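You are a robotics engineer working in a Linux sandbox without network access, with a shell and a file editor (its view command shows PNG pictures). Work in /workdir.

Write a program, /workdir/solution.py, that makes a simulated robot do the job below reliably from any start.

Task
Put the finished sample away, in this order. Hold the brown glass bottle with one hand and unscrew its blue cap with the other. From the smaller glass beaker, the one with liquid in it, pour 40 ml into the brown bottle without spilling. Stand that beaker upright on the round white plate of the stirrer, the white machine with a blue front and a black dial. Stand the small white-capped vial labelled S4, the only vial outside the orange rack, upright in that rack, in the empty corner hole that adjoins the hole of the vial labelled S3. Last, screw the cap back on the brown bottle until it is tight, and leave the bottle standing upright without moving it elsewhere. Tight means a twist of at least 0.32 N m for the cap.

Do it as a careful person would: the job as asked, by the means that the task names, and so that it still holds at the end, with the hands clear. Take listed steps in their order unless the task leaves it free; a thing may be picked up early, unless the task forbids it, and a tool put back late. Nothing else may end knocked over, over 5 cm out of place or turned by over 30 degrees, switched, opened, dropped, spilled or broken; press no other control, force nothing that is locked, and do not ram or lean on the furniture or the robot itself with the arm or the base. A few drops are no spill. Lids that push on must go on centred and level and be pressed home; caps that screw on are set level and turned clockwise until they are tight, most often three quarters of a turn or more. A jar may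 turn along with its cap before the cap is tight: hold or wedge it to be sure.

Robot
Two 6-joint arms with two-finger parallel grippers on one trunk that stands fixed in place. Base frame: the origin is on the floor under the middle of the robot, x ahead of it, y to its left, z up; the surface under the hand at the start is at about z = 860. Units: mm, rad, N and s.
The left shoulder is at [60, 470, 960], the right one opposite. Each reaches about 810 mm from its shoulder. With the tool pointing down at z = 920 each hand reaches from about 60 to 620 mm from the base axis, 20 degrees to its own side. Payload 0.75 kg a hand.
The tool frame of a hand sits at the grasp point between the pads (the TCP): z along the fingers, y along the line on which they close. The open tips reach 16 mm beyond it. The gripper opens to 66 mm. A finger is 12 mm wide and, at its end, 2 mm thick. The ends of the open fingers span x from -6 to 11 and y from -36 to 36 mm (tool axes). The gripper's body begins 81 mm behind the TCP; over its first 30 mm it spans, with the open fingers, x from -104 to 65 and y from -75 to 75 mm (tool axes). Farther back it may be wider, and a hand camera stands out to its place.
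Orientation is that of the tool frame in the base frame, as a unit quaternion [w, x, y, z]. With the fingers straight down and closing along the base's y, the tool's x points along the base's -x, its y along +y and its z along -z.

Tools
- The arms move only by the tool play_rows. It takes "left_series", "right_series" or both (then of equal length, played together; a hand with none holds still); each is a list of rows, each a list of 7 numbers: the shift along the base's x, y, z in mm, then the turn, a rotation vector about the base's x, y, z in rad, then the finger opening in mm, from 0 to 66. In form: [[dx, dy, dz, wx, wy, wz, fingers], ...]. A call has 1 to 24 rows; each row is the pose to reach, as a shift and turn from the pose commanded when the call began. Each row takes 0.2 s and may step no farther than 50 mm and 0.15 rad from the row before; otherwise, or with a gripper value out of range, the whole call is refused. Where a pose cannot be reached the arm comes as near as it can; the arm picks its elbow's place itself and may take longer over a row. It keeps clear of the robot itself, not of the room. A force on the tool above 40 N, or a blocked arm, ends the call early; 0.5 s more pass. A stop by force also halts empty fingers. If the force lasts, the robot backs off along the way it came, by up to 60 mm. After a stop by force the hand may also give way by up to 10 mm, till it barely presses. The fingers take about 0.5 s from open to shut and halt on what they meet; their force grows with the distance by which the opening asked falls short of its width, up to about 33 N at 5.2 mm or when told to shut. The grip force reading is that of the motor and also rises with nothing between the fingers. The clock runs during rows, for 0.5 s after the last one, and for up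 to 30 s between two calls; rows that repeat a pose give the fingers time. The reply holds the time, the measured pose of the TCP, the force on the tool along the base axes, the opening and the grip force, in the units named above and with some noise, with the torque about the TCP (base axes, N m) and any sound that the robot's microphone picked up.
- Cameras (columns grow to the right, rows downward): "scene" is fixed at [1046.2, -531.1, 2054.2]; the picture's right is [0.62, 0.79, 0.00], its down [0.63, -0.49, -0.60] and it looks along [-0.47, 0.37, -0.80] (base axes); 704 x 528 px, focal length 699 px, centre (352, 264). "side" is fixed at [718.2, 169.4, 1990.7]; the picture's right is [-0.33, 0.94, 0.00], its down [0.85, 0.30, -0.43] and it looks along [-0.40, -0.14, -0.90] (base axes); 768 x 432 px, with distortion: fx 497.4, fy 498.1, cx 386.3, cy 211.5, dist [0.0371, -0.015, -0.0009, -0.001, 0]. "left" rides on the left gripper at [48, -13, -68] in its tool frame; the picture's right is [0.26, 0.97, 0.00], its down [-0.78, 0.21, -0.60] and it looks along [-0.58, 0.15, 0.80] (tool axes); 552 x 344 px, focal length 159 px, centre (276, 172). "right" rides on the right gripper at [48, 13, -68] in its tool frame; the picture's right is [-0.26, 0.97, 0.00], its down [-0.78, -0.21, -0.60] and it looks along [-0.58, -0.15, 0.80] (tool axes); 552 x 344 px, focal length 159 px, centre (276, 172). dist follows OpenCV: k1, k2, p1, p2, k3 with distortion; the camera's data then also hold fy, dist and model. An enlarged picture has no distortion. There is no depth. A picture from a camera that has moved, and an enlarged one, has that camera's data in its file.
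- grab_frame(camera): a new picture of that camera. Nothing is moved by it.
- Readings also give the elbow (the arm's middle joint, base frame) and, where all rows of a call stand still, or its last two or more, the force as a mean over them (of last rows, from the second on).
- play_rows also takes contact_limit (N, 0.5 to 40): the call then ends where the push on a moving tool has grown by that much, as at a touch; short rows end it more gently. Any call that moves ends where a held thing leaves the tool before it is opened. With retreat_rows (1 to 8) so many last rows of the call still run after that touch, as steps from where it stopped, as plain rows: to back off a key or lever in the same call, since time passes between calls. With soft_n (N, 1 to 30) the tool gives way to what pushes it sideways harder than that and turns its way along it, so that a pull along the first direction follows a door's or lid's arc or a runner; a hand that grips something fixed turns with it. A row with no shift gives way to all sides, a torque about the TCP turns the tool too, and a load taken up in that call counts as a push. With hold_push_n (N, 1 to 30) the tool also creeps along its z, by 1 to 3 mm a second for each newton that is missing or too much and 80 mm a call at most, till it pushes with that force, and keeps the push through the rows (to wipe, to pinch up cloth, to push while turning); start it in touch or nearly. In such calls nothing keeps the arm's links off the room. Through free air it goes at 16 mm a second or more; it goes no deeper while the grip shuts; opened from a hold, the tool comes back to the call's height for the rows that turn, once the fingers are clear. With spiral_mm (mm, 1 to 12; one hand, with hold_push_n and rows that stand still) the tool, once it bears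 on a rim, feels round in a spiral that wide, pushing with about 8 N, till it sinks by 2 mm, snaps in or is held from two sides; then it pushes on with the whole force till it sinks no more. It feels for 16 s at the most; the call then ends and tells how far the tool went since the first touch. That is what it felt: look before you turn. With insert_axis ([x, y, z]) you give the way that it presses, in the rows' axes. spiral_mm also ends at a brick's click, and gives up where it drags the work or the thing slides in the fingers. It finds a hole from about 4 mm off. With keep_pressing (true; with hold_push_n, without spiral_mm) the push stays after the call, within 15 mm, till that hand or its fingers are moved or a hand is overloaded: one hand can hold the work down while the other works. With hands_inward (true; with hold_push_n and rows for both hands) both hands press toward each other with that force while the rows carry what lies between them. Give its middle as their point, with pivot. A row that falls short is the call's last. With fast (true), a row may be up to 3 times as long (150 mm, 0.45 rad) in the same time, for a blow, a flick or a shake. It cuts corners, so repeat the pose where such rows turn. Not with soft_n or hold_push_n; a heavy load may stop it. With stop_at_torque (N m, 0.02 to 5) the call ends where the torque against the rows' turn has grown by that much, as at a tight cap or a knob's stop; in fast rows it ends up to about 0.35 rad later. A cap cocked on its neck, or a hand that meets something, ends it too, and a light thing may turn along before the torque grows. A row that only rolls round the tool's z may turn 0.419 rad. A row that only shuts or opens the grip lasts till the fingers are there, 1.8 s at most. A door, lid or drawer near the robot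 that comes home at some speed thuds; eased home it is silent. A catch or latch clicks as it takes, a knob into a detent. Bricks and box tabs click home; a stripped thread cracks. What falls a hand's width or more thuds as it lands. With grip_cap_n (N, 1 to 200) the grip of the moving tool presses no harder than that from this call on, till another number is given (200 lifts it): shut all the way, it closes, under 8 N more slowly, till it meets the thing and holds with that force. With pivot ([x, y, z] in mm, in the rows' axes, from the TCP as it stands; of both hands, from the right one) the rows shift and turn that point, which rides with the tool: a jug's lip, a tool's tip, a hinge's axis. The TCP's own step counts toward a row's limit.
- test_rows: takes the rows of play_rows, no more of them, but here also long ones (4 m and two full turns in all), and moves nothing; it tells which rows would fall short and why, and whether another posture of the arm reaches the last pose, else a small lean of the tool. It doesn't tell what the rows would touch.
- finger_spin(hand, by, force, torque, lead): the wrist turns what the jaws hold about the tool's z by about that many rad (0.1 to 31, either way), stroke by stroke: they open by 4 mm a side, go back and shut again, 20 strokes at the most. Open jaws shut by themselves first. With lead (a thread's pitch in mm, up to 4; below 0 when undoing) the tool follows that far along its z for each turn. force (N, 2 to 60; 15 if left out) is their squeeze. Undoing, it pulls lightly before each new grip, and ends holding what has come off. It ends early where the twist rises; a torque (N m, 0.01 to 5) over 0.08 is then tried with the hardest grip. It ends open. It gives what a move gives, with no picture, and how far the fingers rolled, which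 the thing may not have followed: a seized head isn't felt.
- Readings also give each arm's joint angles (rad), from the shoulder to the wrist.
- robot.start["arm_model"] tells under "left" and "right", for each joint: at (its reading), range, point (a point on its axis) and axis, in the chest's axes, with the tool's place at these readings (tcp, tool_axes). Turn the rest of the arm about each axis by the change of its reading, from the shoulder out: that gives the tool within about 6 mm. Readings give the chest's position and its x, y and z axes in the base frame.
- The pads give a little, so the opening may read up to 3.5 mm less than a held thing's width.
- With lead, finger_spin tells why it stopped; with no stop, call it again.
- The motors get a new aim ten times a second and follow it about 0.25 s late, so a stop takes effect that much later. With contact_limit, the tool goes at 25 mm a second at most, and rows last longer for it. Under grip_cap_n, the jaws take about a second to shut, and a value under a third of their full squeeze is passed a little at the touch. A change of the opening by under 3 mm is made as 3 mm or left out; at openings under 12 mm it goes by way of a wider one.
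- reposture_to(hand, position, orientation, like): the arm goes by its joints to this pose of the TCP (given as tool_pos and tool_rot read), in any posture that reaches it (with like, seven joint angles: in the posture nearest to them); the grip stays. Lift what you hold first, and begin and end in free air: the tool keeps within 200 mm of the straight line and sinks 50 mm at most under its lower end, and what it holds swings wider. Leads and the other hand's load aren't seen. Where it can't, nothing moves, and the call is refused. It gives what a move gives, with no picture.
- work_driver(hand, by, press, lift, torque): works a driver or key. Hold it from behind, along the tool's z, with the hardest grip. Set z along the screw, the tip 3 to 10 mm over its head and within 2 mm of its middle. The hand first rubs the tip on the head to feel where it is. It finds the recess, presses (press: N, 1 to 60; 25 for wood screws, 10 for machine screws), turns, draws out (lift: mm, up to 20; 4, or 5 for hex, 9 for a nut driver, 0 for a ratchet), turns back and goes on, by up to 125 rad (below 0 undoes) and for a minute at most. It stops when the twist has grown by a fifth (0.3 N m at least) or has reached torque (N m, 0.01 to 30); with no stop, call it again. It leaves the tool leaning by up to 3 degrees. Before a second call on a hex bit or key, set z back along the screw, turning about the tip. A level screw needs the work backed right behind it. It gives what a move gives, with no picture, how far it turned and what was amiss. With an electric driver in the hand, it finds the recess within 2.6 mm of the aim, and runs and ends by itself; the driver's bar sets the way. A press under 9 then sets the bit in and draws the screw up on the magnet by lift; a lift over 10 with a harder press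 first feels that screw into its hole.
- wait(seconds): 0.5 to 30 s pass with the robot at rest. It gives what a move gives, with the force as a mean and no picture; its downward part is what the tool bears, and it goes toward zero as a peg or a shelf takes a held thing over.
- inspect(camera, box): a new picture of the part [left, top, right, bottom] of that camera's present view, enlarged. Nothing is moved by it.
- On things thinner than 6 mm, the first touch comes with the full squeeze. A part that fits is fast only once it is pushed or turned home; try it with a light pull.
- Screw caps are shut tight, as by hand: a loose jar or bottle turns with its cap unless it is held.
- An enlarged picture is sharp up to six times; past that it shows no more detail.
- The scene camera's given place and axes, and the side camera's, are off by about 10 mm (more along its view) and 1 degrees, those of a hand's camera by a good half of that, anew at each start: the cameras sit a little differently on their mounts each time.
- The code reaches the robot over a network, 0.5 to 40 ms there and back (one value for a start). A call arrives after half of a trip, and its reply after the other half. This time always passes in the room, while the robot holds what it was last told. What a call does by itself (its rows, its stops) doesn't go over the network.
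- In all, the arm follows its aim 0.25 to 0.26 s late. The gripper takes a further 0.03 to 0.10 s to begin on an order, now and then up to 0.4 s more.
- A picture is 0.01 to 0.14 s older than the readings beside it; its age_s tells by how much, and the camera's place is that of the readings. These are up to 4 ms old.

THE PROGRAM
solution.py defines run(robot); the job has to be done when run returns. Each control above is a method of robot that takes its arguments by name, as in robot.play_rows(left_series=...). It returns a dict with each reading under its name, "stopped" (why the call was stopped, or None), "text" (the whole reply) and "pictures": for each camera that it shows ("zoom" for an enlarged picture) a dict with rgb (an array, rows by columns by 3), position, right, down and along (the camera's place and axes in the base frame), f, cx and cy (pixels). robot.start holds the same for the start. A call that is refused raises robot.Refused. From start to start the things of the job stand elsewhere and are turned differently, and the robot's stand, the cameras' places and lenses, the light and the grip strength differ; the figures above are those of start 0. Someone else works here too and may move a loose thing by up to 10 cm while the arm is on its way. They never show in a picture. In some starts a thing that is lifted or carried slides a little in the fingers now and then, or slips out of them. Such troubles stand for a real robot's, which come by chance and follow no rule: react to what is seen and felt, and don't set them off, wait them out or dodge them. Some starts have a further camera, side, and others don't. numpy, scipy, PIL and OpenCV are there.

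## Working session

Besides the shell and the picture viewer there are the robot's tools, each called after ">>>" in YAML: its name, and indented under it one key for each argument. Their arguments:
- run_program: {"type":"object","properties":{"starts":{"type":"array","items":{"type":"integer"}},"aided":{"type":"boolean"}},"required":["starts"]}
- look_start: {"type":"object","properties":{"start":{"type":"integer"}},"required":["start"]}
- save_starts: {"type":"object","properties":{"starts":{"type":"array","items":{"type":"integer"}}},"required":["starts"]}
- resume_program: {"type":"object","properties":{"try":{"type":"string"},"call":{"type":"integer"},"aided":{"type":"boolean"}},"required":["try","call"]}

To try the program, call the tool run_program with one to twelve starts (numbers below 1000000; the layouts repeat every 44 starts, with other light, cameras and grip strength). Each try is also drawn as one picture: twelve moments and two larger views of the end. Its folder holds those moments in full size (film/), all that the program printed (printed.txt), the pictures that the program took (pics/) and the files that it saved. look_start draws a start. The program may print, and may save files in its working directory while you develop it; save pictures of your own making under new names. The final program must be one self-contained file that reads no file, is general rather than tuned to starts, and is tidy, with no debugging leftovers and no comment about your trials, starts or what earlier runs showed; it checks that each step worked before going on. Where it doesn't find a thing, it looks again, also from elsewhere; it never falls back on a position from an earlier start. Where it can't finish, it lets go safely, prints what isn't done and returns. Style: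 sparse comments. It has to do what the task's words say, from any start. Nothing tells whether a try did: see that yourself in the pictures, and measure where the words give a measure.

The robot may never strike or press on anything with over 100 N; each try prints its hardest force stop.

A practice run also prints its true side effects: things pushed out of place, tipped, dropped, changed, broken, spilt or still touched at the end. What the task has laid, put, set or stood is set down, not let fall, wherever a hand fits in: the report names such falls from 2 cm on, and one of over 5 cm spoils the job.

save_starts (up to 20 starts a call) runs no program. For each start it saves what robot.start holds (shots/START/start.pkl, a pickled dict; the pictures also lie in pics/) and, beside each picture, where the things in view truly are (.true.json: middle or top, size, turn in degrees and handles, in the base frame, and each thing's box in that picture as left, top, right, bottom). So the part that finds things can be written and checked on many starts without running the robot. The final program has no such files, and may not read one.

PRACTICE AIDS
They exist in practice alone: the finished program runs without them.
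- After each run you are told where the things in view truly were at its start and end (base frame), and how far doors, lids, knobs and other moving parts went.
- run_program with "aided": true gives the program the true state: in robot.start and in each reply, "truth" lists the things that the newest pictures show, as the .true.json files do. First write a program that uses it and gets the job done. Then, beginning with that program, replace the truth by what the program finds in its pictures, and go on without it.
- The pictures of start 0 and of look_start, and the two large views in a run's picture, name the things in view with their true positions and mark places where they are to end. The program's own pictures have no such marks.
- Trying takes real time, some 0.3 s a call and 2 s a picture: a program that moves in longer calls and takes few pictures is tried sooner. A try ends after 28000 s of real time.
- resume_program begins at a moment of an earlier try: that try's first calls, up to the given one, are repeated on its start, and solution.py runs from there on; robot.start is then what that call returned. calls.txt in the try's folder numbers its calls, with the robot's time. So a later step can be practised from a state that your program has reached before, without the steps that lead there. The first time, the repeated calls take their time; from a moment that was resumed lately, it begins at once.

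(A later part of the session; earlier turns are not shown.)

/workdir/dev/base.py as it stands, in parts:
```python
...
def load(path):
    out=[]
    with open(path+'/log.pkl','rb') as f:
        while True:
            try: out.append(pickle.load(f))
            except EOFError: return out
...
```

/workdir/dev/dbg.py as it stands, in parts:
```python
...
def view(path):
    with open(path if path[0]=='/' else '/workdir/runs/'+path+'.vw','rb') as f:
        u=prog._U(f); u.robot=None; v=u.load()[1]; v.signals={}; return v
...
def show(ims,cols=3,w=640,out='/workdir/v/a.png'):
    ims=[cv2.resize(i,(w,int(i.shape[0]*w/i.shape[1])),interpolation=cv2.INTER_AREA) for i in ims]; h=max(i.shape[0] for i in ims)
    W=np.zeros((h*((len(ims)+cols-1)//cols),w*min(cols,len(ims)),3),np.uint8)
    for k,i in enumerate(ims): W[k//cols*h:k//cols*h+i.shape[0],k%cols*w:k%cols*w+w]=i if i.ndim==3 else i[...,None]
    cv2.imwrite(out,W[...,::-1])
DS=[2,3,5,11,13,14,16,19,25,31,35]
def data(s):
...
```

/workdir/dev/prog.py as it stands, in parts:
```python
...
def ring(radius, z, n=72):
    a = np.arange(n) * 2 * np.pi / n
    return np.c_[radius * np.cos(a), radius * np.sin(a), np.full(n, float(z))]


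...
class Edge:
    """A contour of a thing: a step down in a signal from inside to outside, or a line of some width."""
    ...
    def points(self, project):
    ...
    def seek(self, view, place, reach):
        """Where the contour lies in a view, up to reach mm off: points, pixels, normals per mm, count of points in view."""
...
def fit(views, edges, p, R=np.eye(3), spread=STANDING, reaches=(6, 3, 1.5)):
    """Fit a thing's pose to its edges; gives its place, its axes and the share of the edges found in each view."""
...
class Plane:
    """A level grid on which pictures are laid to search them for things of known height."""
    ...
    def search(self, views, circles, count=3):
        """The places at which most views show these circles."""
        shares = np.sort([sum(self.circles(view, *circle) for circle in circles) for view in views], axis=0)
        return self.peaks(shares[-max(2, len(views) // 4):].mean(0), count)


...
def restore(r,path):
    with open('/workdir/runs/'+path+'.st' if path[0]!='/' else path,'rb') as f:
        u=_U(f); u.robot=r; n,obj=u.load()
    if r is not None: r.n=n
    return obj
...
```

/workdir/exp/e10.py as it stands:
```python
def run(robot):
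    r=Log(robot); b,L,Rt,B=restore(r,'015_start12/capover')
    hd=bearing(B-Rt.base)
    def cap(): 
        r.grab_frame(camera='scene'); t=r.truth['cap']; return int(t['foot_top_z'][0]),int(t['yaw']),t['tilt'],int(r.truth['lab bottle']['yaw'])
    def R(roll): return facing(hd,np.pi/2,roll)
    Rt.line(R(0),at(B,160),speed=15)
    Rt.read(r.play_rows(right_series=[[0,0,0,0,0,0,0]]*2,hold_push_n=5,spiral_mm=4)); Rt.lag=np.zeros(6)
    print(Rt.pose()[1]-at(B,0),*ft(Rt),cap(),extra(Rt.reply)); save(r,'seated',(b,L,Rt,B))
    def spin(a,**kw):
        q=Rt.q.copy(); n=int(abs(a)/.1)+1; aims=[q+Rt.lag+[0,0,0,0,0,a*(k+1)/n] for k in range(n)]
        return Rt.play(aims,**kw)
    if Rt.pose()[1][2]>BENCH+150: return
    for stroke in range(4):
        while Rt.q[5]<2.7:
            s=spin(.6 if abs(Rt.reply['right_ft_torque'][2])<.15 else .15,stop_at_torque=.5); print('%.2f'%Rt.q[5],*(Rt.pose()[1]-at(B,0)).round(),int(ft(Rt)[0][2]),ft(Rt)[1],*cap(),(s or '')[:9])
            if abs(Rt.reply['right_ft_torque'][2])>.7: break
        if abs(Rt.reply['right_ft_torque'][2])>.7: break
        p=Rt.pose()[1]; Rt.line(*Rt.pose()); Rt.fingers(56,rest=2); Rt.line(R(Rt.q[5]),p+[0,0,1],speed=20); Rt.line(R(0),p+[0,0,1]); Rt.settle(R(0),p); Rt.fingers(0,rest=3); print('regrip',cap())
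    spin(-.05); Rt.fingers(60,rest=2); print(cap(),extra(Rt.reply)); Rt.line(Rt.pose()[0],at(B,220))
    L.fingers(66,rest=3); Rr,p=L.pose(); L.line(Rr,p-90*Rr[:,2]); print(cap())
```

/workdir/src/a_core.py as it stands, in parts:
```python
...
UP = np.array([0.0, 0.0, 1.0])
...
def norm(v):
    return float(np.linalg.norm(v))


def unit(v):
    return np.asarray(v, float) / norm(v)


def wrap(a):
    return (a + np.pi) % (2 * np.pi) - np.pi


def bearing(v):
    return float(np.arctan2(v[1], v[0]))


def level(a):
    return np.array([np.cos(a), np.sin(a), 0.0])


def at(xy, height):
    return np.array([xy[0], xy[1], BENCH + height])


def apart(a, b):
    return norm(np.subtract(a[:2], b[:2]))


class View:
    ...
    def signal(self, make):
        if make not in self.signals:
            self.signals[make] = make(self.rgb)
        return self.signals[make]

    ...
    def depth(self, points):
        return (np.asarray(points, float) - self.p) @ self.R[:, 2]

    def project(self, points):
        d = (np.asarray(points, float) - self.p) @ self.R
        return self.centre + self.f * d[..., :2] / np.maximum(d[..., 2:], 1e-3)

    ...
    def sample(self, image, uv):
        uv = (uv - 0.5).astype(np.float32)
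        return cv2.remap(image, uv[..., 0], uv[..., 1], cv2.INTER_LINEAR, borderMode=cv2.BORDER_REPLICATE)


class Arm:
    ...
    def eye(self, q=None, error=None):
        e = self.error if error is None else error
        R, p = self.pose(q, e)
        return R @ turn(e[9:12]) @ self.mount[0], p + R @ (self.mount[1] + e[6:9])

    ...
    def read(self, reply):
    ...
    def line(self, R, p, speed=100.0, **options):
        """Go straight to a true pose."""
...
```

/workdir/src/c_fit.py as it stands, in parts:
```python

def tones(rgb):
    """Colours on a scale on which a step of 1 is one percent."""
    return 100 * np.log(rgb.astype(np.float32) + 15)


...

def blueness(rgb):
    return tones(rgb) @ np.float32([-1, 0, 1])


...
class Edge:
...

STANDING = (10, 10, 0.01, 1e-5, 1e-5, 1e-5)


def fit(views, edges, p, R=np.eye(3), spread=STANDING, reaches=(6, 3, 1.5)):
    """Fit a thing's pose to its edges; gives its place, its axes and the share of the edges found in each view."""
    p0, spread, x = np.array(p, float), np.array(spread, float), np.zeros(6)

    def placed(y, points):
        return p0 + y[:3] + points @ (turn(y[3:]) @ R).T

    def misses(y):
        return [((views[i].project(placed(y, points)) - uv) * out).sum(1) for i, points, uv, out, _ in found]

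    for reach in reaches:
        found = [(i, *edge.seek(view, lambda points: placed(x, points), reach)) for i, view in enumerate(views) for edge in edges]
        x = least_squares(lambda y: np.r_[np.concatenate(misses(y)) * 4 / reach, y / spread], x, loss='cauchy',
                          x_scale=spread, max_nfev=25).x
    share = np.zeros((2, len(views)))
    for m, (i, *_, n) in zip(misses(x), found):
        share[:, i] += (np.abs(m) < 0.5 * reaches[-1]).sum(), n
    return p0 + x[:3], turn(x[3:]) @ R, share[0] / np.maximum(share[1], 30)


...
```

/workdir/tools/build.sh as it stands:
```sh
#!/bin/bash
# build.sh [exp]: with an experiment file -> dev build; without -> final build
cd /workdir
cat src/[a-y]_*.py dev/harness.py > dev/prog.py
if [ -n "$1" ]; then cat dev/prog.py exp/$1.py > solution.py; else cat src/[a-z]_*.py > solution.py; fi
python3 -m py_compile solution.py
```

View /workdir/v/a.png

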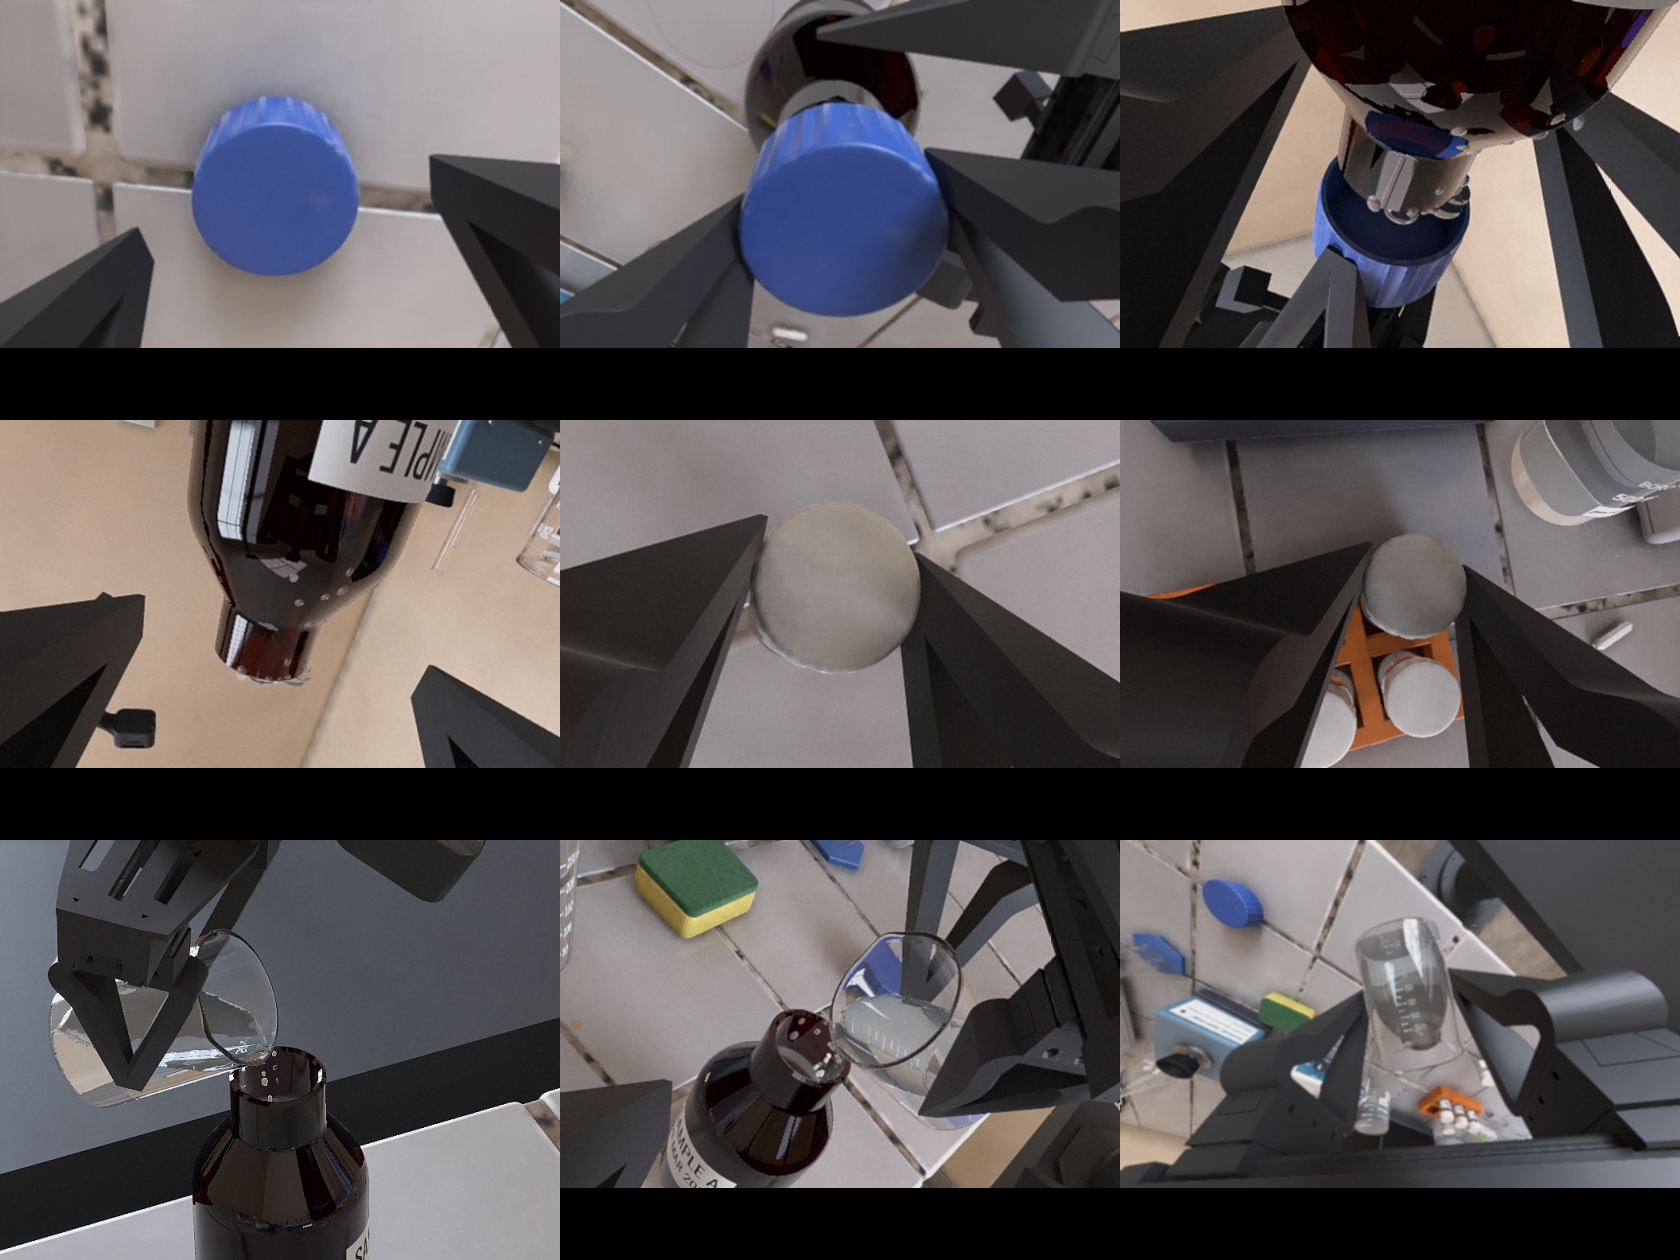

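```bash
cd /workdir; cat > src/d_things.py <<'E'


class Thing:
    """Something round that stands on the bench: its outline (radius, height), its looks and its place."""

    name, outline, circles, edges = '', [], [], []
    sure, least = 0.0, 0.0

    def __init__(self):
        self.place = None

    def middle(self):
        return self.place + self.outline[-1][1] / 2 * UP

    def size(self):
        return float(np.hypot(self.outline[0][0], self.outline[-1][1] / 2)) + 10

    def gap(self, points):
        """Distance from the nearest of these points."""
        d = points - self.place
        out = np.hypot(d[:, 0], d[:, 1])
        return min(float(np.hypot(np.maximum(out - r, 0), np.maximum(d[:, 2] - h, 0)).min()) for r, h in self.outline)


def cap_edges(foot):
    return [Edge([ring(23.5, foot), ring(23.3, foot + 24), ring(21.8, foot + 26)], blueness, 18, hull=True)]


class Cap(Thing):
    name, outline = 'blue cap', [(23.5, 26)]
    circles, edges = [(23, 26, blueness, 25)], cap_edges(0)


class Bottle(Thing):
    name, outline = 'brown bottle', [(35, 92), (28, 106), (23.5, 146)]
    BODY = [Edge([ring(35, 3), ring(35, 88), ring(17.5, 113)], darkness, 15, hull=True, keep=lambda p: p[:, 2] < 110)]
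    NECK = [Edge([ring(17.5, 113), ring(17.5, 136)], darkness, 12, hull=True, keep=lambda p: p[:, 2] > 116)]


class Beaker(Thing):
    name, outline = 'small beaker', [(28, 71)]
    circles = [(26, 70, darkness, 6, True)]
    edges = [Edge([ring(26.2, 70)], darkness, 6, width=1.3)]


class Vial(Thing):
    name, outline = 'vial S4', [(15, 60)]
    circles = [(14.7, 60, brightness, 8)]
    edges = [Edge([ring(14.7, 60)], brightness, 5, either=True)]
E
tools/build.sh d1; cd dev; cat >> dbg.py <<'E'
def drawfit(v,edges,p,R=np.eye(3),reach=1.5,scale=1.5):
    im=cv2.resize(v.rgb,None,fx=scale,fy=scale,interpolation=cv2.INTER_CUBIC).copy(); place=lambda c:p+c@R.T
    def dots(uv,col,r):
        for q in uv*scale-.5:
            if abs(q).max()<5000: cv2.circle(im,(int(q[0]*16),int(q[1]*16)),r,col,-1,cv2.LINE_AA,4)
    for e in edges:
        dots(v.project(place(e.points(lambda c:v.project(place(c))))),(255,0,0),14)
        dots(e.seek(v,place,reach)[1],(0,255,0),14)
    return im
E
cat > t1.py <<'E'
from dbg import *
ims=[]
for s in DS:
    b,L,R,D=data(s); o=[]
    B0=Plane((270,-520),(600,320)).search(D['views'],[(23,142,blueness,25)],1)[0][0]
    for v,E in ((D['br'],cap_edges(116)),(D['bl'],cap_edges(116)),(D['bl'],Bottle.BODY),(D['br'],Bottle.BODY)):
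        p,_,sh=fit([v],E,B0); o.append('%s %.2f'%((p-B0)[:2],sh[0]))
        if s in(3,13,19) and len(o)<4: ims.append(drawfit(v,E,p))
    print(s,*o,sep=' | ')
show(ims,cols=3,w=660)
E
python3 t1.py
```

```text
2 | [-0.6  0.3] 0.80 | [ 4.4 -0.4] 0.80 | [ 7.1 -4.1] 0.88 | [4.5 2.2] 0.36
3 | [-0.1 -1.9] 0.63 | [ 2.9 -1.4] 0.86 | [ 5.5 -7. ] 0.61 | [3.9 0.1] 0.41
5 | [-0.9  0.3] 0.64 | [-6.7  8.9] 0.46 | [  3.3 -10.1] 0.60 | [3.7 2.2] 0.34
11 | [-2.2 -0.6] 0.74 | [2.3 1.4] 0.77 | [ 4.  -0.7] 0.87 | [2.7 2.9] 0.21
13 | [ 0.4 -1.3] 0.56 | [-1.4  1.9] 0.70 | [ 1.1 -0.9] 0.83 | [ 1.8 -0.1] 0.55
14 | [-0.4 -2. ] 0.78 | [2.1 0.1] 0.84 | [10.2 -7.6] 0.67 | [ 2.3 -0.9] 0.38
16 | [0.9 1.6] 0.62 | [ 3.8 -2.4] 0.47 | [ 7.1 -2.7] 0.40 | [4.  3.8] 0.24
19 | [-1.1  1.2] 0.78 | [-1.1 -2.2] 0.59 | [  4.  -11.7] 0.37 | [0.4 1.2] 0.41
25 | [-1.1  0.8] 0.67 | [0.8 1.2] 0.77 | [  7.7 -14.2] 0.71 | [-0.4  1.2] 0.49
31 | [-2.3 -0.2] 0.71 | [-2.5  2.2] 0.73 | [-1.6  0.1] 0.77 | [-0.8  0.2] 0.38
35 | [-2.1  0.7] 0.66 | [-1. -1.] 0.80 | [  8.7 -18.2] 0.63 | [-1.9  1. ] 0.54
```

View /workdir/v/a.png

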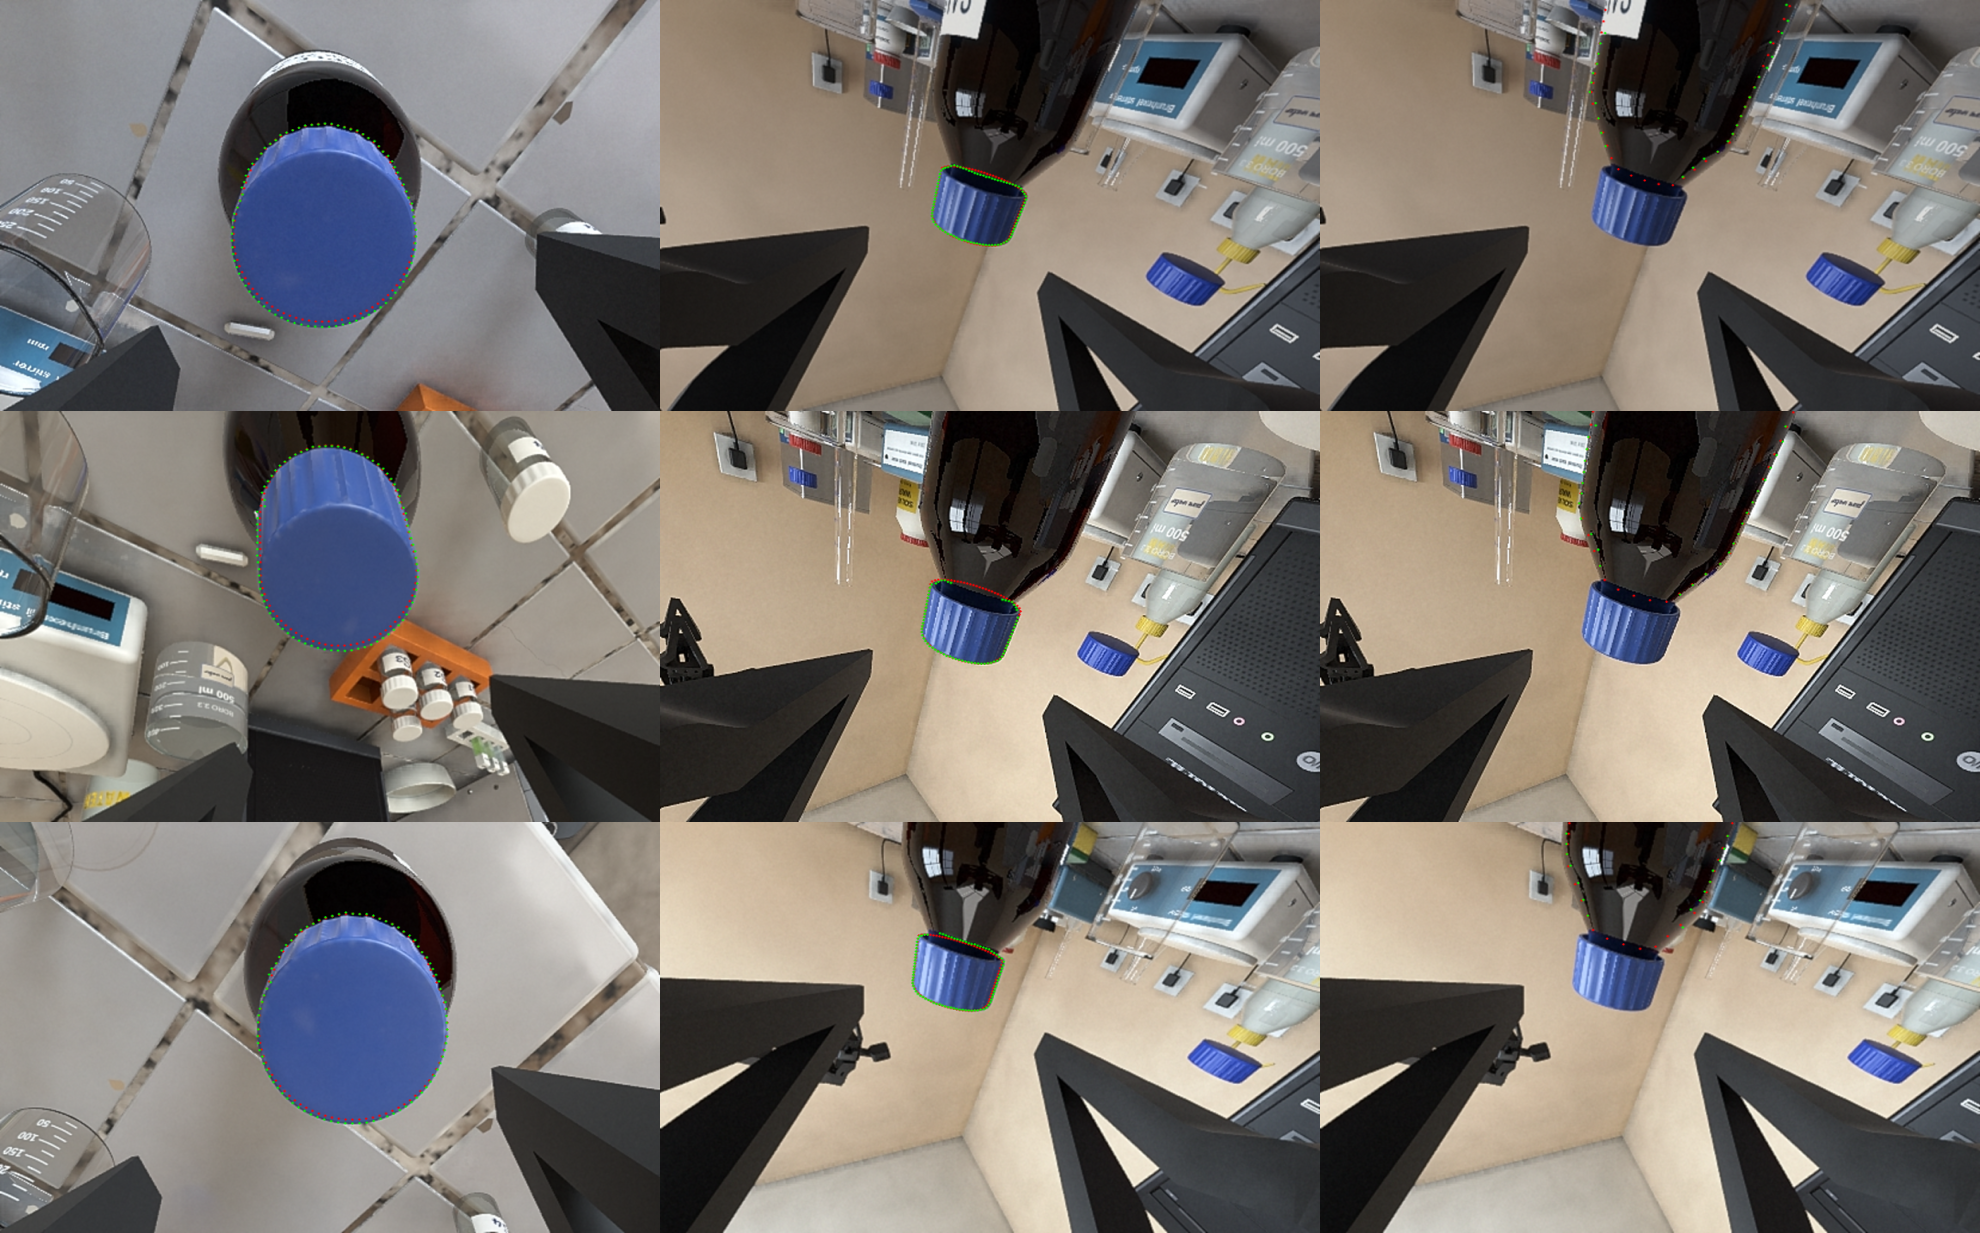

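```bash
cd /workdir/dev; cat > prep.py <<'E'
from dbg import *
out={}
for s in DS:
    b,L,R,D=data(s); pl=Plane((270,-520),(850,320))
    out[s]={k:pl.search(D['views'],c,1)[0][0] for k,c in (('B',[(23,142,blueness,25)]),('K',[(26,70,darkness,6,True)]))}
    out[s]['V']=Plane(D['V'][:2]-40,D['V'][:2]+40).search(D['views'],[(14.7,60,brightness,8)],1)[0][0]
pickle.dump(out,open('found.pkl','wb'))
E
python3 prep.py; cat > t1.py <<'E'
from dbg import *
F=pickle.load(open('found.pkl','rb')); ims=[]
def flat(v,B,k=6):
    d=level(bearing(B-v.p)); a=np.cross(d,UP)
    u,z=np.meshgrid(np.arange(-45,45,1/k),np.arange(152,20,-1/k))
    im=v.sample(v.rgb,v.project(B+u[...,None]*a+z[...,None]*UP)).copy()
    for h in range(30,150,10): cv2.line(im,(0,(152-h)*k),(14,(152-h)*k),(255,0,0),1); cv2.putText(im,str(h),(16,(152-h)*k+4),0,.4,(255,0,0))
    Dd=apart(B,v.p)
    for r,z0,z1 in((35,20,88),(17.5,113,136),(23.5,116,142)):
        for sg in(-1,1):
            x=int((45+sg*r/np.sqrt(1-(r/Dd)**2))*k); cv2.line(im,(x,(152-z0)*k),(x,(152-z1)*k),(0,255,0),1)
    return im
for s in(13,31):
    b,L,R,D=data(s); p=fit([D['bl']],cap_edges(116),F[s]['B'])[0]; B=F[s]['B']; a=np.cross(level(bearing(B-D['bl'].p)),UP); B=B+a*((p-B)@a); ims.append(flat(D['bl'],B))
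b,L,Rt,B=restore(None,'015_start12/capover'); ims.append(flat(view('015_start12/b0'),B))
show(ims,cols=3,w=540)
E
python3 t1.py
```

```text
(no output)
```

View /workdir/v/a.png

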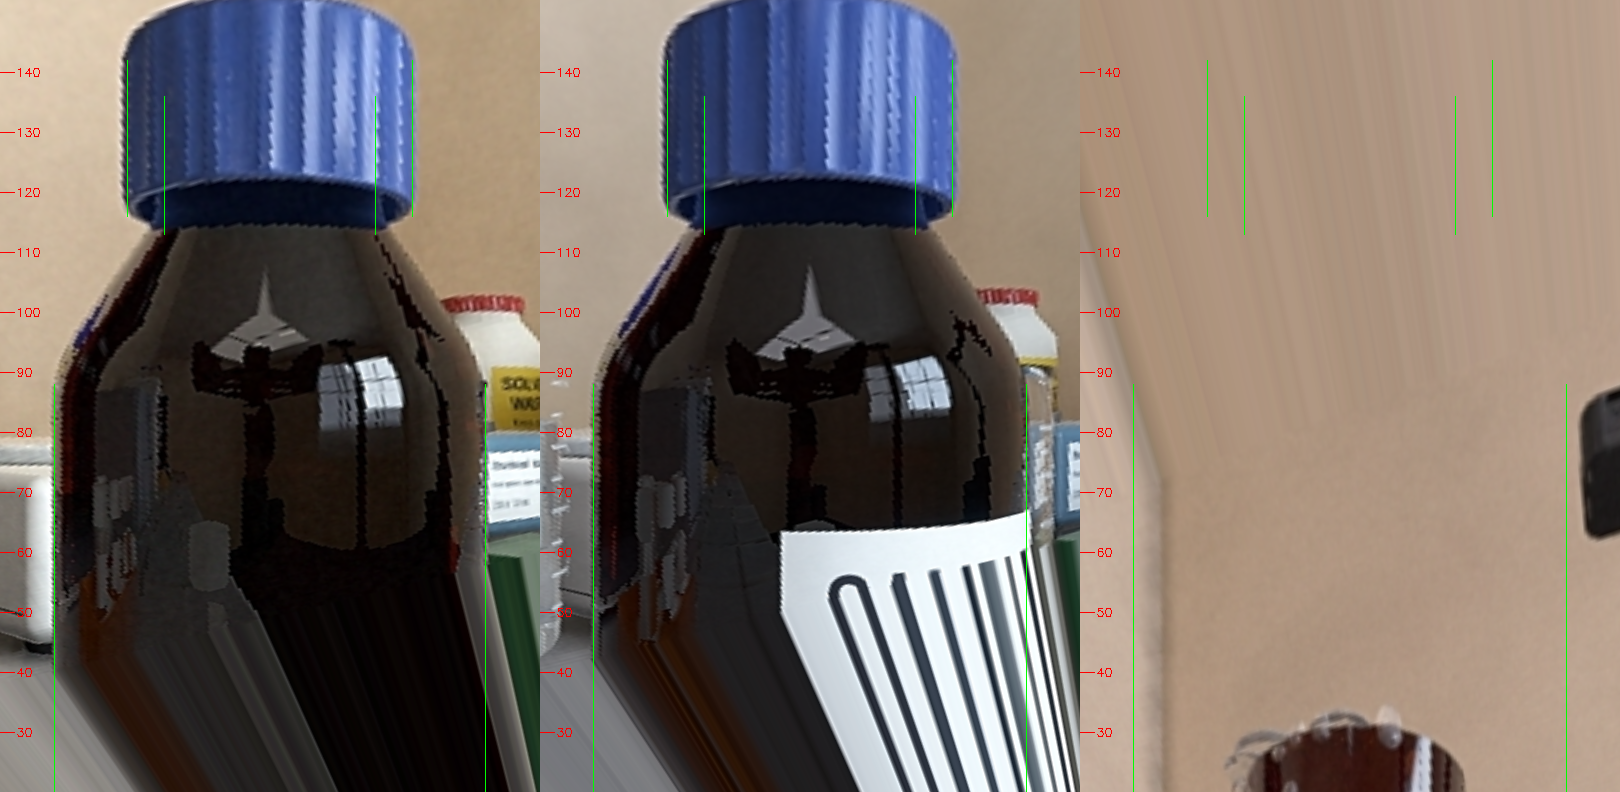

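```bash
cd /workdir/dev; cat > t1.py <<'E'
from dbg import *
F=pickle.load(open('found.pkl','rb'))
def lin(rgb): return rgb.astype(np.float32)@np.float32([-.8,0,.8])
def mid(rgb): return 150*np.log(rgb.astype(np.float32)+80)@np.float32([-1,0,1])
DD={s:data(s)[3] for s in DS}
for sig in (blueness,mid,lin):
  for r,rt in((23.5,22.8),(23.8,23.2)):
    E=[Edge([ring(r,116),ring(r,141),ring(rt,142)],sig,15,hull=True)]; o=[]
    for s in DS:
        D=DD[s]; row=[]
        for v in (D['br'],D['bl']):
            p,_,sh=fit([v],E,F[s]['B'],spread=(10,10,10,1e-5,1e-5,1e-5),reaches=(8,4,2,1.2)); d=p-F[s]['B']; los=unit(at(F[s]['B'],130)-v.p); row+=[d@los,d[2],sh[0]]
        o.append(row)
    o=np.array(o); print(sig.__name__,r,'mean',o.mean(0).round(2).tolist(),'sd',o.std(0).round(2).tolist())
print(o)
E
python3 t1.py
```

```text
blueness 23.5 mean [-1.64, 1.26, 0.98, 0.04, -0.32, 0.72] sd [0.69, 0.61, 0.02, 2.86, 1.74, 0.08]
blueness 23.8 mean [-0.04, -0.18, 0.98, 1.53, 0.11, 0.74] sd [0.71, 0.65, 0.02, 2.45, 1.71, 0.07]
mid 23.5 mean [-1.15, 0.87, 0.99, -0.58, -0.53, 0.74] sd [0.69, 0.6, 0.01, 2.58, 1.71, 0.08]
mid 23.8 mean [0.45, -0.59, 0.99, 1.12, -0.02, 0.76] sd [0.72, 0.66, 0.01, 2.44, 1.71, 0.06]
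lin 23.5 mean [-0.69, 0.5, 0.99, -1.64, -0.88, 0.71] sd [0.73, 0.63, 0.02, 2.29, 1.53, 0.04]
lin 23.8 mean [0.93, -0.97, 0.99, 0.29, -0.27, 0.76] sd [0.77, 0.71, 0.02, 2.14, 1.55, 0.02]
[[ 2.2 -2.   1.   2.7 -0.9  0.8]
 [ 0.5 -0.7  1.   2.6 -0.7  0.8]
 [ 0.6 -0.6  1.  -1.9  3.3  0.8]
 [ 0.9 -1.5  0.9  1.6 -0.2  0.8]
 [-0.5  0.5  1.   0.3  0.5  0.7]
 [ 1.1 -1.5  1.   2.6 -0.1  0.8]
 [ 1.6 -0.4  1.  -4.6 -3.5  0.7]
 [ 2.1 -1.9  1.  -0.8 -1.4  0.8]
 [ 1.  -0.9  1.  -0.4 -0.6  0.7]
 [ 0.1 -0.7  1.  -0.3  0.6  0.7]
 [ 0.5 -0.8  1.   1.5 -0.1  0.8]]
```

```bash
cd /workdir; python3 - <<'E'
s=open('src/c_fit.py').read()
s=s.replace("""def blueness(rgb):
    return tones(rgb) @ np.float32([-1, 0, 1])
""","""def blueness(rgb):
    return 1.5 * tones(rgb, 80) @ np.float32([-1, 0, 1])
""").replace("""def tones(rgb):
    \"\"\"Colours on a scale on which a step of 1 is one percent.\"\"\"
    return 100 * np.log(rgb.astype(np.float32) + 15)""","""def tones(rgb, floor=15):
    \"\"\"Colours on a scale on which a step of 1 is about one percent.\"\"\"
    return 100 * np.log(rgb.astype(np.float32) + floor)""")
open('src/c_fit.py','w').write(s)
s=open('src/d_things.py').read()
s=s.replace("[ring(23.5, foot), ring(23.3, foot + 24), ring(21.8, foot + 26)], blueness, 18","[ring(23.7, foot), ring(23.7, foot + 25), ring(23.1, foot + 26)], blueness, 15")
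open('src/d_things.py','w').write(s)
E
tools/build.sh d1; cd dev; cat > t1.py <<'E'
from dbg import *
F=pickle.load(open('found.pkl','rb')); ims=[]
def scan(v,p,sig,r=24.3):
    Ls=np.arange(3,62,.25); a=ring(1,0,90); out=[]
    S=cv2.GaussianBlur(v.signal(sig),(0,0),1.0)
    P=lambda rr: v.project(p+rr*a[None]+Ls[:,None,None]*UP)
    uv=P(r); t=np.roll(uv,-1,1)-np.roll(uv,1,1); n=t[...,::-1]*[1,-1]; n/=np.linalg.norm(n,axis=2,keepdims=True); n*=np.sign(((uv-uv.mean(1,keepdims=True))*n).sum((1,2),keepdims=True))
    g=.8*v.f/v.depth(p+30*UP)
    d=v.sample(S,uv-g*n)-v.sample(S,uv+g*n)
    return Ls,np.tanh(d/15).mean(1)
for s in DS:
    b,L,R,D=data(s); o=[]
    for v in D['k']+[D['ks']]:
        p,_,sh=fit([v],Beaker.edges,F[s]['K'],spread=(10,10,2,1e-5,1e-5,1e-5),reaches=(6,3,1.5,1))
        Ls,sc=scan(v,p,wetness); k=sc.argmax(); other=sc[abs(Ls-Ls[k])>4].max()
        E=[Edge([ring(24.3,Ls[k])],wetness,4)]
        p2,_,sh2=fit([v],E,p,spread=(.01,.01,3,1e-5,1e-5,1e-5),reaches=(1.5,1))
        o.append('%s %.2f L%.2f %.2f/%.2f  %.2f %.2f'%(p-F[s]['K'],sh[0],Ls[k],sc[k],other,Ls[k]+p2[2]-p[2],sh2[0]))
        if s in(3,13,19): ims.append(drawfit(v,Beaker.edges+[Edge([ring(24.3,Ls[k]+p2[2]-p[2])],wetness,4)],p))
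    print(s,*o,sep=' | ')
show(ims,cols=3,w=660)
E
python3 t1.py
```

```text
2 | [-1.5 -0.8  1.7] 0.64 L32.50 0.75/0.10  32.20 0.78 | [ 1.1 -1.  -0.6] 0.65 L32.00 0.68/0.05  31.68 0.50 | [ 0.5 -5.3 -4.3] 0.75 L32.25 0.84/0.10  31.89 0.60
3 | [-1.6 -0.1  2.8] 0.61 L30.00 0.85/0.09  30.32 0.83 | [-0.   0.5  1.3] 0.62 L30.25 0.68/0.00  29.95 0.65 | [ 0.1  3.  -0.1] 0.75 L30.00 0.70/0.06  29.72 0.53
5 | [ 2.  -1.1  0.7] 0.51 L30.25 0.61/0.07  30.15 0.50 | [ 1.5 -1.1  0.3] 0.58 L30.50 0.68/0.06  30.40 0.58 | [ 1.3 -0.1  1. ] 0.78 L30.75 0.67/0.17  30.40 0.53
11 | [-1.9 -2.1  0.7] 0.50 L30.25 0.71/0.15  30.53 0.64 | [ 0.1 -0.7 -1.1] 0.51 L30.25 0.79/0.03  30.36 0.74 | [  3.8   7.3 -16.1] 0.90 L31.75 0.42/0.20  31.87 0.53
13 | [ 0.5 -0.9  1.8] 0.68 L30.50 0.73/0.15  30.38 0.79 | [ 2.1 -0.8  0.4] 0.64 L30.25 0.58/0.02  30.82 0.42 | [0.4 0.3 2.5] 0.64 L31.00 0.71/0.08  30.98 0.57
14 | [-0.9 -1.   1.9] 0.57 L32.50 0.58/0.14  32.11 0.60 | [ 0.  -0.5  0.4] 0.61 L32.00 0.58/0.06  31.71 0.62 | [ -1.7  10.9 -22.1] 0.75 L35.25 0.50/0.29  33.82 0.56
16 | [ 1.2 -2.1  1.6] 0.76 L30.50 0.76/0.13  30.22 0.68 | [-0.5 -2.1  2.2] 0.58 L30.25 0.73/0.04  30.44 0.75 | [ 5.1  2.2 -2.6] 0.76 L30.25 0.72/0.05  29.99 0.56
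19 | [-1.1 -0.5  1.8] 0.58 L32.25 0.80/0.12  32.00 0.75 | [-2.8  0.1  2. ] 0.64 L32.25 0.68/0.16  32.38 0.62 | [ 0.5 -1.3 -0.4] 0.76 L32.00 0.66/0.13  31.76 0.51
25 | [0.6 0.6 0.6] 0.50 L31.25 0.78/0.09  31.15 0.78 | [-0.7  0.6  1.3] 0.57 L31.25 0.80/-0.04  31.55 0.72 | [ 11.7   2.1 -15.9] 0.86 L31.00 0.65/0.23  29.92 0.39
31 | [ 2.7 -0.  -0.4] 0.51 L31.75 0.55/0.14  31.29 0.39 | [-0.8 -0.7  1.6] 0.58 L32.25 0.79/0.03  32.29 0.74 | [  2.5   5.6 -14.9] 0.76 L36.00 0.40/0.23  34.15 0.47
35 | [ 1.5  0.5 -0.4] 0.71 L30.50 0.75/0.09  30.93 0.69 | [ 1.  -0.1 -0. ] 0.61 L31.25 0.77/0.06  31.13 0.58 | [ -5.7   5.  -14.5] 0.82 L35.50 0.46/0.16  33.91 0.49
```

View /workdir/v/a.png

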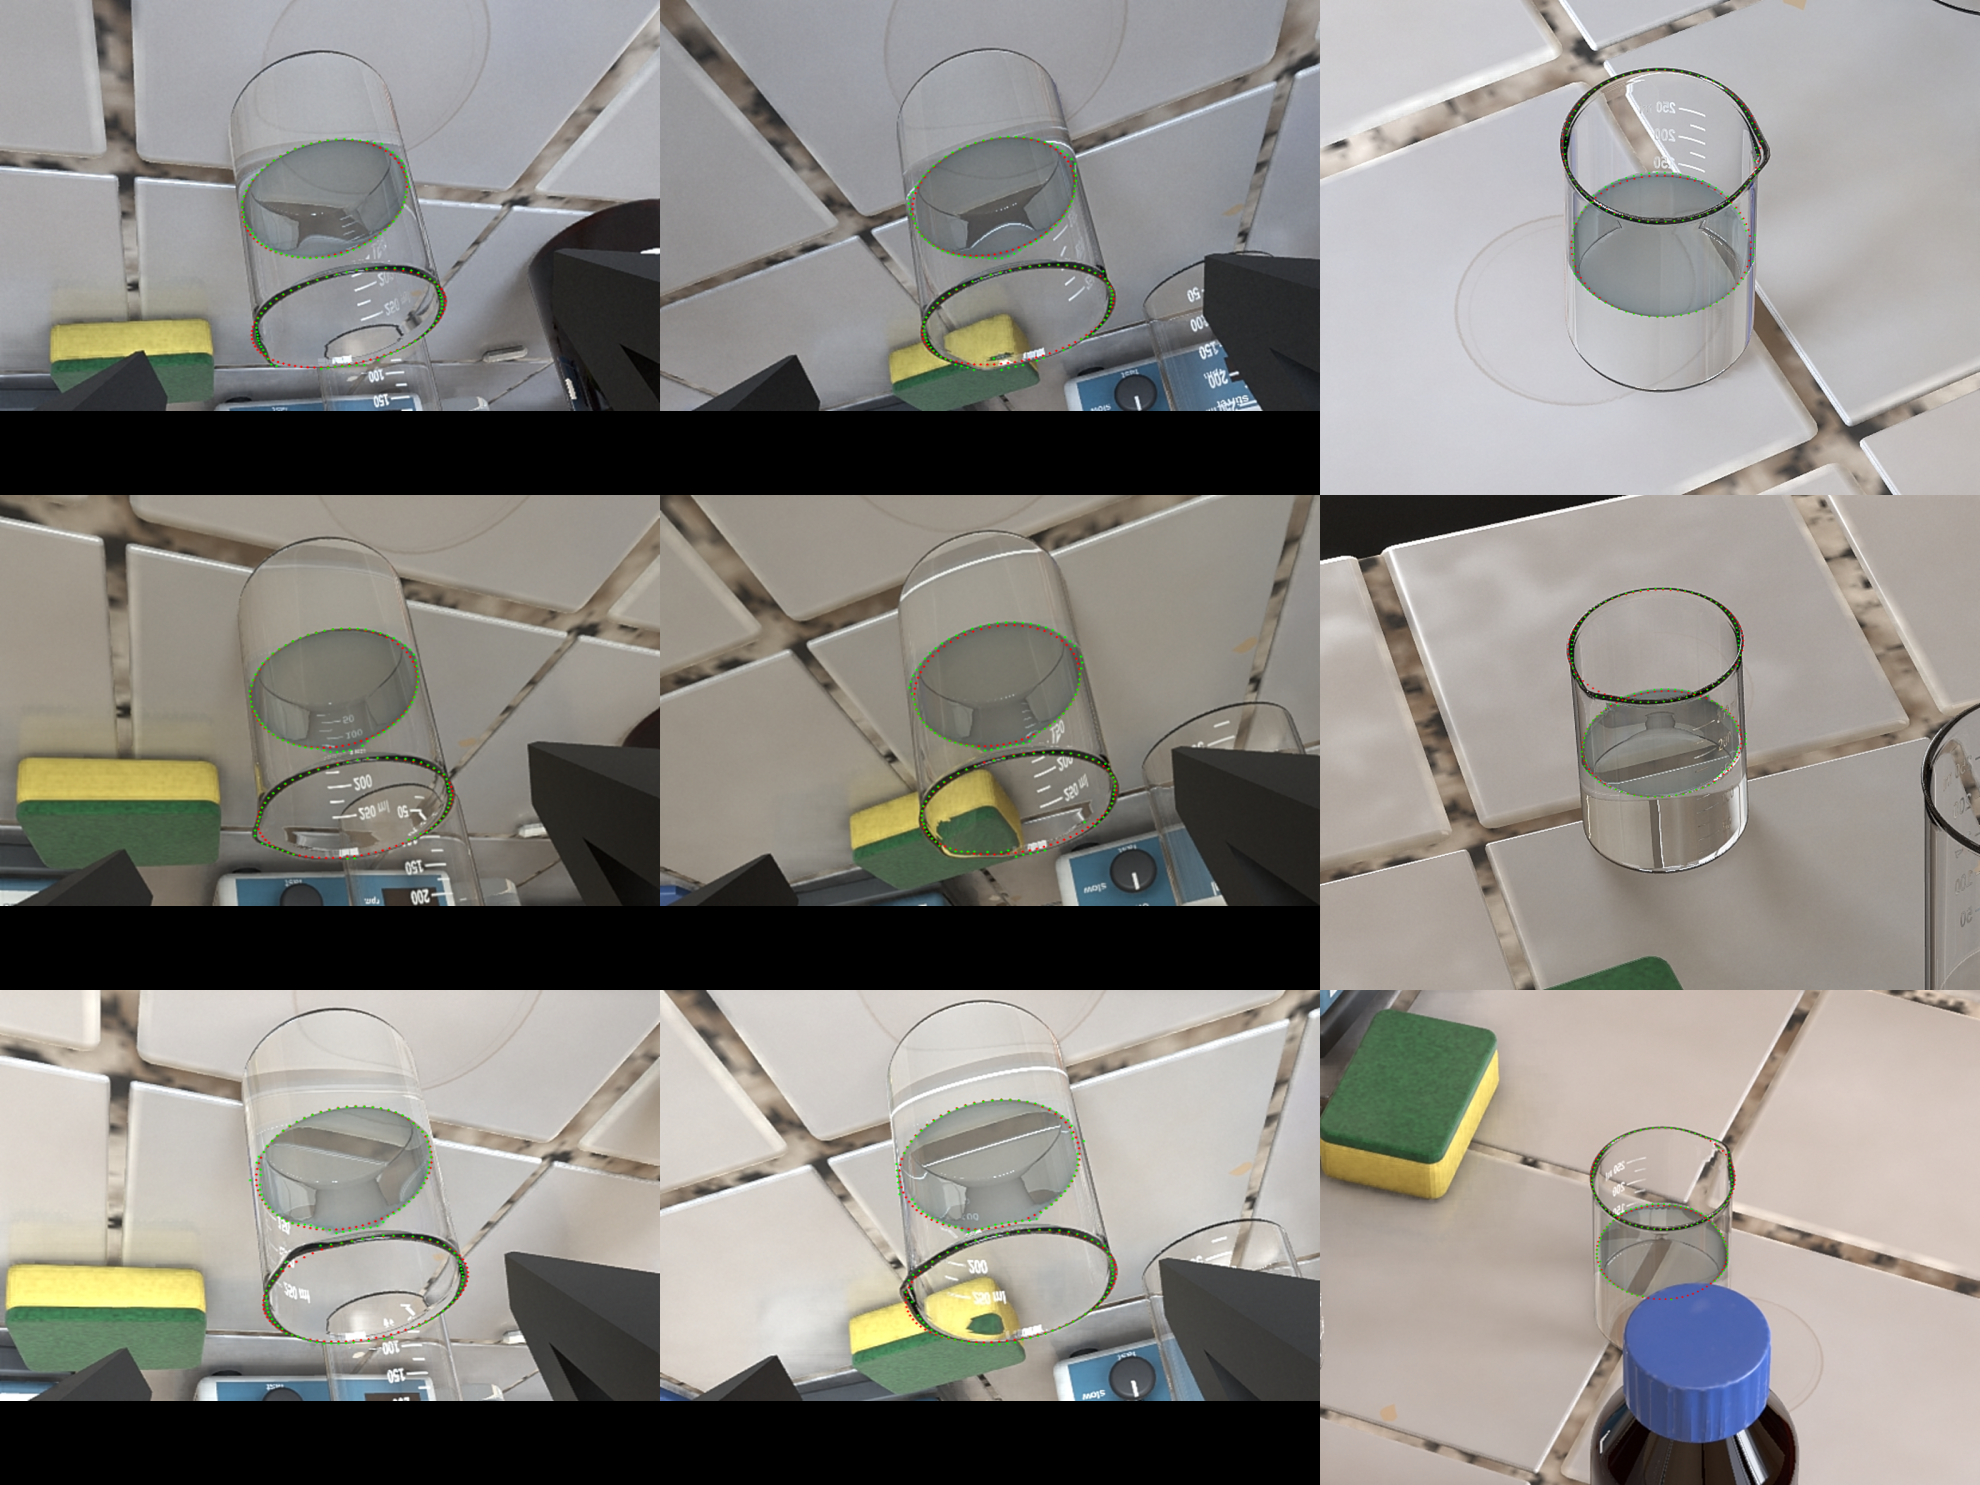

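```bash
cd /workdir; python3 - <<'E'
s=open('src/c_fit.py').read()
s=s.replace("""        x = least_squares(lambda y: np.r_[np.concatenate(misses(y)) * 4 / reach, y / spread], x, loss='cauchy',
                          x_scale=spread, max_nfev=25).x
""","""        x = least_squares(lambda y: np.r_[tamed(np.concatenate(misses(y)) * 4 / reach), y / spread], x,
                          x_scale=spread, max_nfev=25).x
""").replace("""STANDING = (10, 10, 0.01, 1e-5, 1e-5, 1e-5)
""","""STANDING = (10, 10, 1, 1e-5, 1e-5, 1e-5)


def tamed(misses):
    return 0.5 * np.sign(misses) * np.sqrt(np.log1p(misses ** 2))
""")
open('src/c_fit.py','w').write(s)
E
tools/build.sh d1; cd dev; cat > t1.py <<'E'
from dbg import *
F=pickle.load(open('found.pkl','rb')); ims=[]
def spout(views,p):
    a=np.radians(np.arange(0,360,5.)); d=np.radians(np.linspace(-12,12,9)); sc=0
    for v in views:
        S=cv2.GaussianBlur(v.signal(darkness),(0,0),.3*v.f/v.depth(p+70*UP))
        def on(r,z=70):
            w=a[:,None]+d; return v.sample(S,v.project(p+np.dstack([r*np.cos(w),r*np.sin(w),0*w+z])))
        r=26.2+3.0*(1-abs(d)/np.radians(22))
        line=lambda r: np.tanh((on(r)-(on(r-2.2)+on(r+2.2))/2)/25).mean(1)
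        sc=sc+line(r)-line(26.2+0*d)
    k=sc.argmax(); return np.degrees(a[k]),sc[k],sc[abs(wrap(a-a[k]))>.6].max()
E2=Beaker.edges+[Edge([ring(24.6,.3),ring(25.7,2),ring(25.7,66)],darkness,4,width=.8,hull=True,keep=lambda p:p[:,2]<60)]
for s in DS:
    b,L,R,D=data(s); o=[]
    for v in D['k']+[D['ks']]:
        p,_,sh=fit([v],E2,F[s]['K'],reaches=(6,3,1.5,1)); a,s1,s2=spout([v],p)
        o.append('%s %.2f %4d %.2f/%.2f'%(p-F[s]['K'],sh[0],np.degrees(wrap(np.radians(a-D['truth']['small beaker']['yaw']))),s1,s2))
    print(s,*o,sep=' | ')
    if s in (2,5,19,31): ims+=[D['rack'].rgb,D['label'].rgb]
show(ims,cols=4,w=490)
E
python3 t1.py
```

```text
2 | [-1.4 -0.8  1.6] 0.67  -49 0.79/0.67 | [-0.9 -0.4  0.6] 0.56 -104 0.62/0.26 | [-0.7 -0.9  0.2] 0.59 -180 1.19/-0.83
3 | [-1.5  0.1  2.6] 0.62 -175 0.74/0.24 | [0.6 0.4 0.8] 0.62 -155 1.07/0.79 | [-0.3  2.6  0.4] 0.52 -180 0.22/-1.45
5 | [-0.4 -1.2  2.2] 0.59   27 0.59/0.17 | [-0.2 -0.7  1.2] 0.46    8 1.29/1.17 | [ 1.4 -0.3  0.8] 0.59  178 1.26/-1.04
11 | [-2.1 -1.4  0.3] 0.50 -172 1.08/0.60 | [-1.2 -0.6 -0.4] 0.52  178 1.41/0.56 | [-0.9  0.2 -0.7] 0.50  148 -0.36/-0.42
13 | [-0.2 -1.   2.1] 0.61 -178 0.97/0.20 | [ 2.3 -1.   0.3] 0.61  -79 1.06/1.01 | [-1.9  0.8  0.3] 0.76 -178 1.34/-0.21
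14 | [-0.4 -1.2  1.6] 0.60  176 1.02/0.16 | [ 0.7 -0.7 -0.2] 0.61   75 1.02/1.02 | [-0.5  0.6  0. ] 0.48  176 1.52/0.53
16 | [ 0.1 -2.6  2.2] 0.59 -180 -0.08/-0.32 | [ 2.  -1.9  0.2] 0.58 -105 1.05/0.62 | [2.3 0.5 0.6] 0.69 -180 0.45/-1.13
19 | [-0.9 -0.3  1.5] 0.54  179 1.57/0.68 | [-1.5  0.1  1.1] 0.65  -81 0.82/-0.02 | [ 0.2 -1.  -0. ] 0.58 -176 0.75/-0.20
25 | [-1.7  0.1  1.9] 0.49  178 1.43/0.76 | [-1.1  0.1  1. ] 0.54  178 1.16/0.56 | [0.2 0.8 0.2] 0.67  178 -0.31/-1.06
31 | [ 0.2 -1.   1.2] 0.54  -99 1.11/0.63 | [-0.3 -0.8  1.1] 0.55 -173 1.54/0.52 | [ 0.1  0.5 -0.8] 0.51 -178 -0.25/-0.81
35 | [-1.7 -0.8  1.3] 0.57  117 0.17/0.15 | [-1.5  0.2  1.3] 0.56  158 1.00/0.52 | [-0.8  1.5 -0.5] 0.54 -107 0.43/-0.78
```

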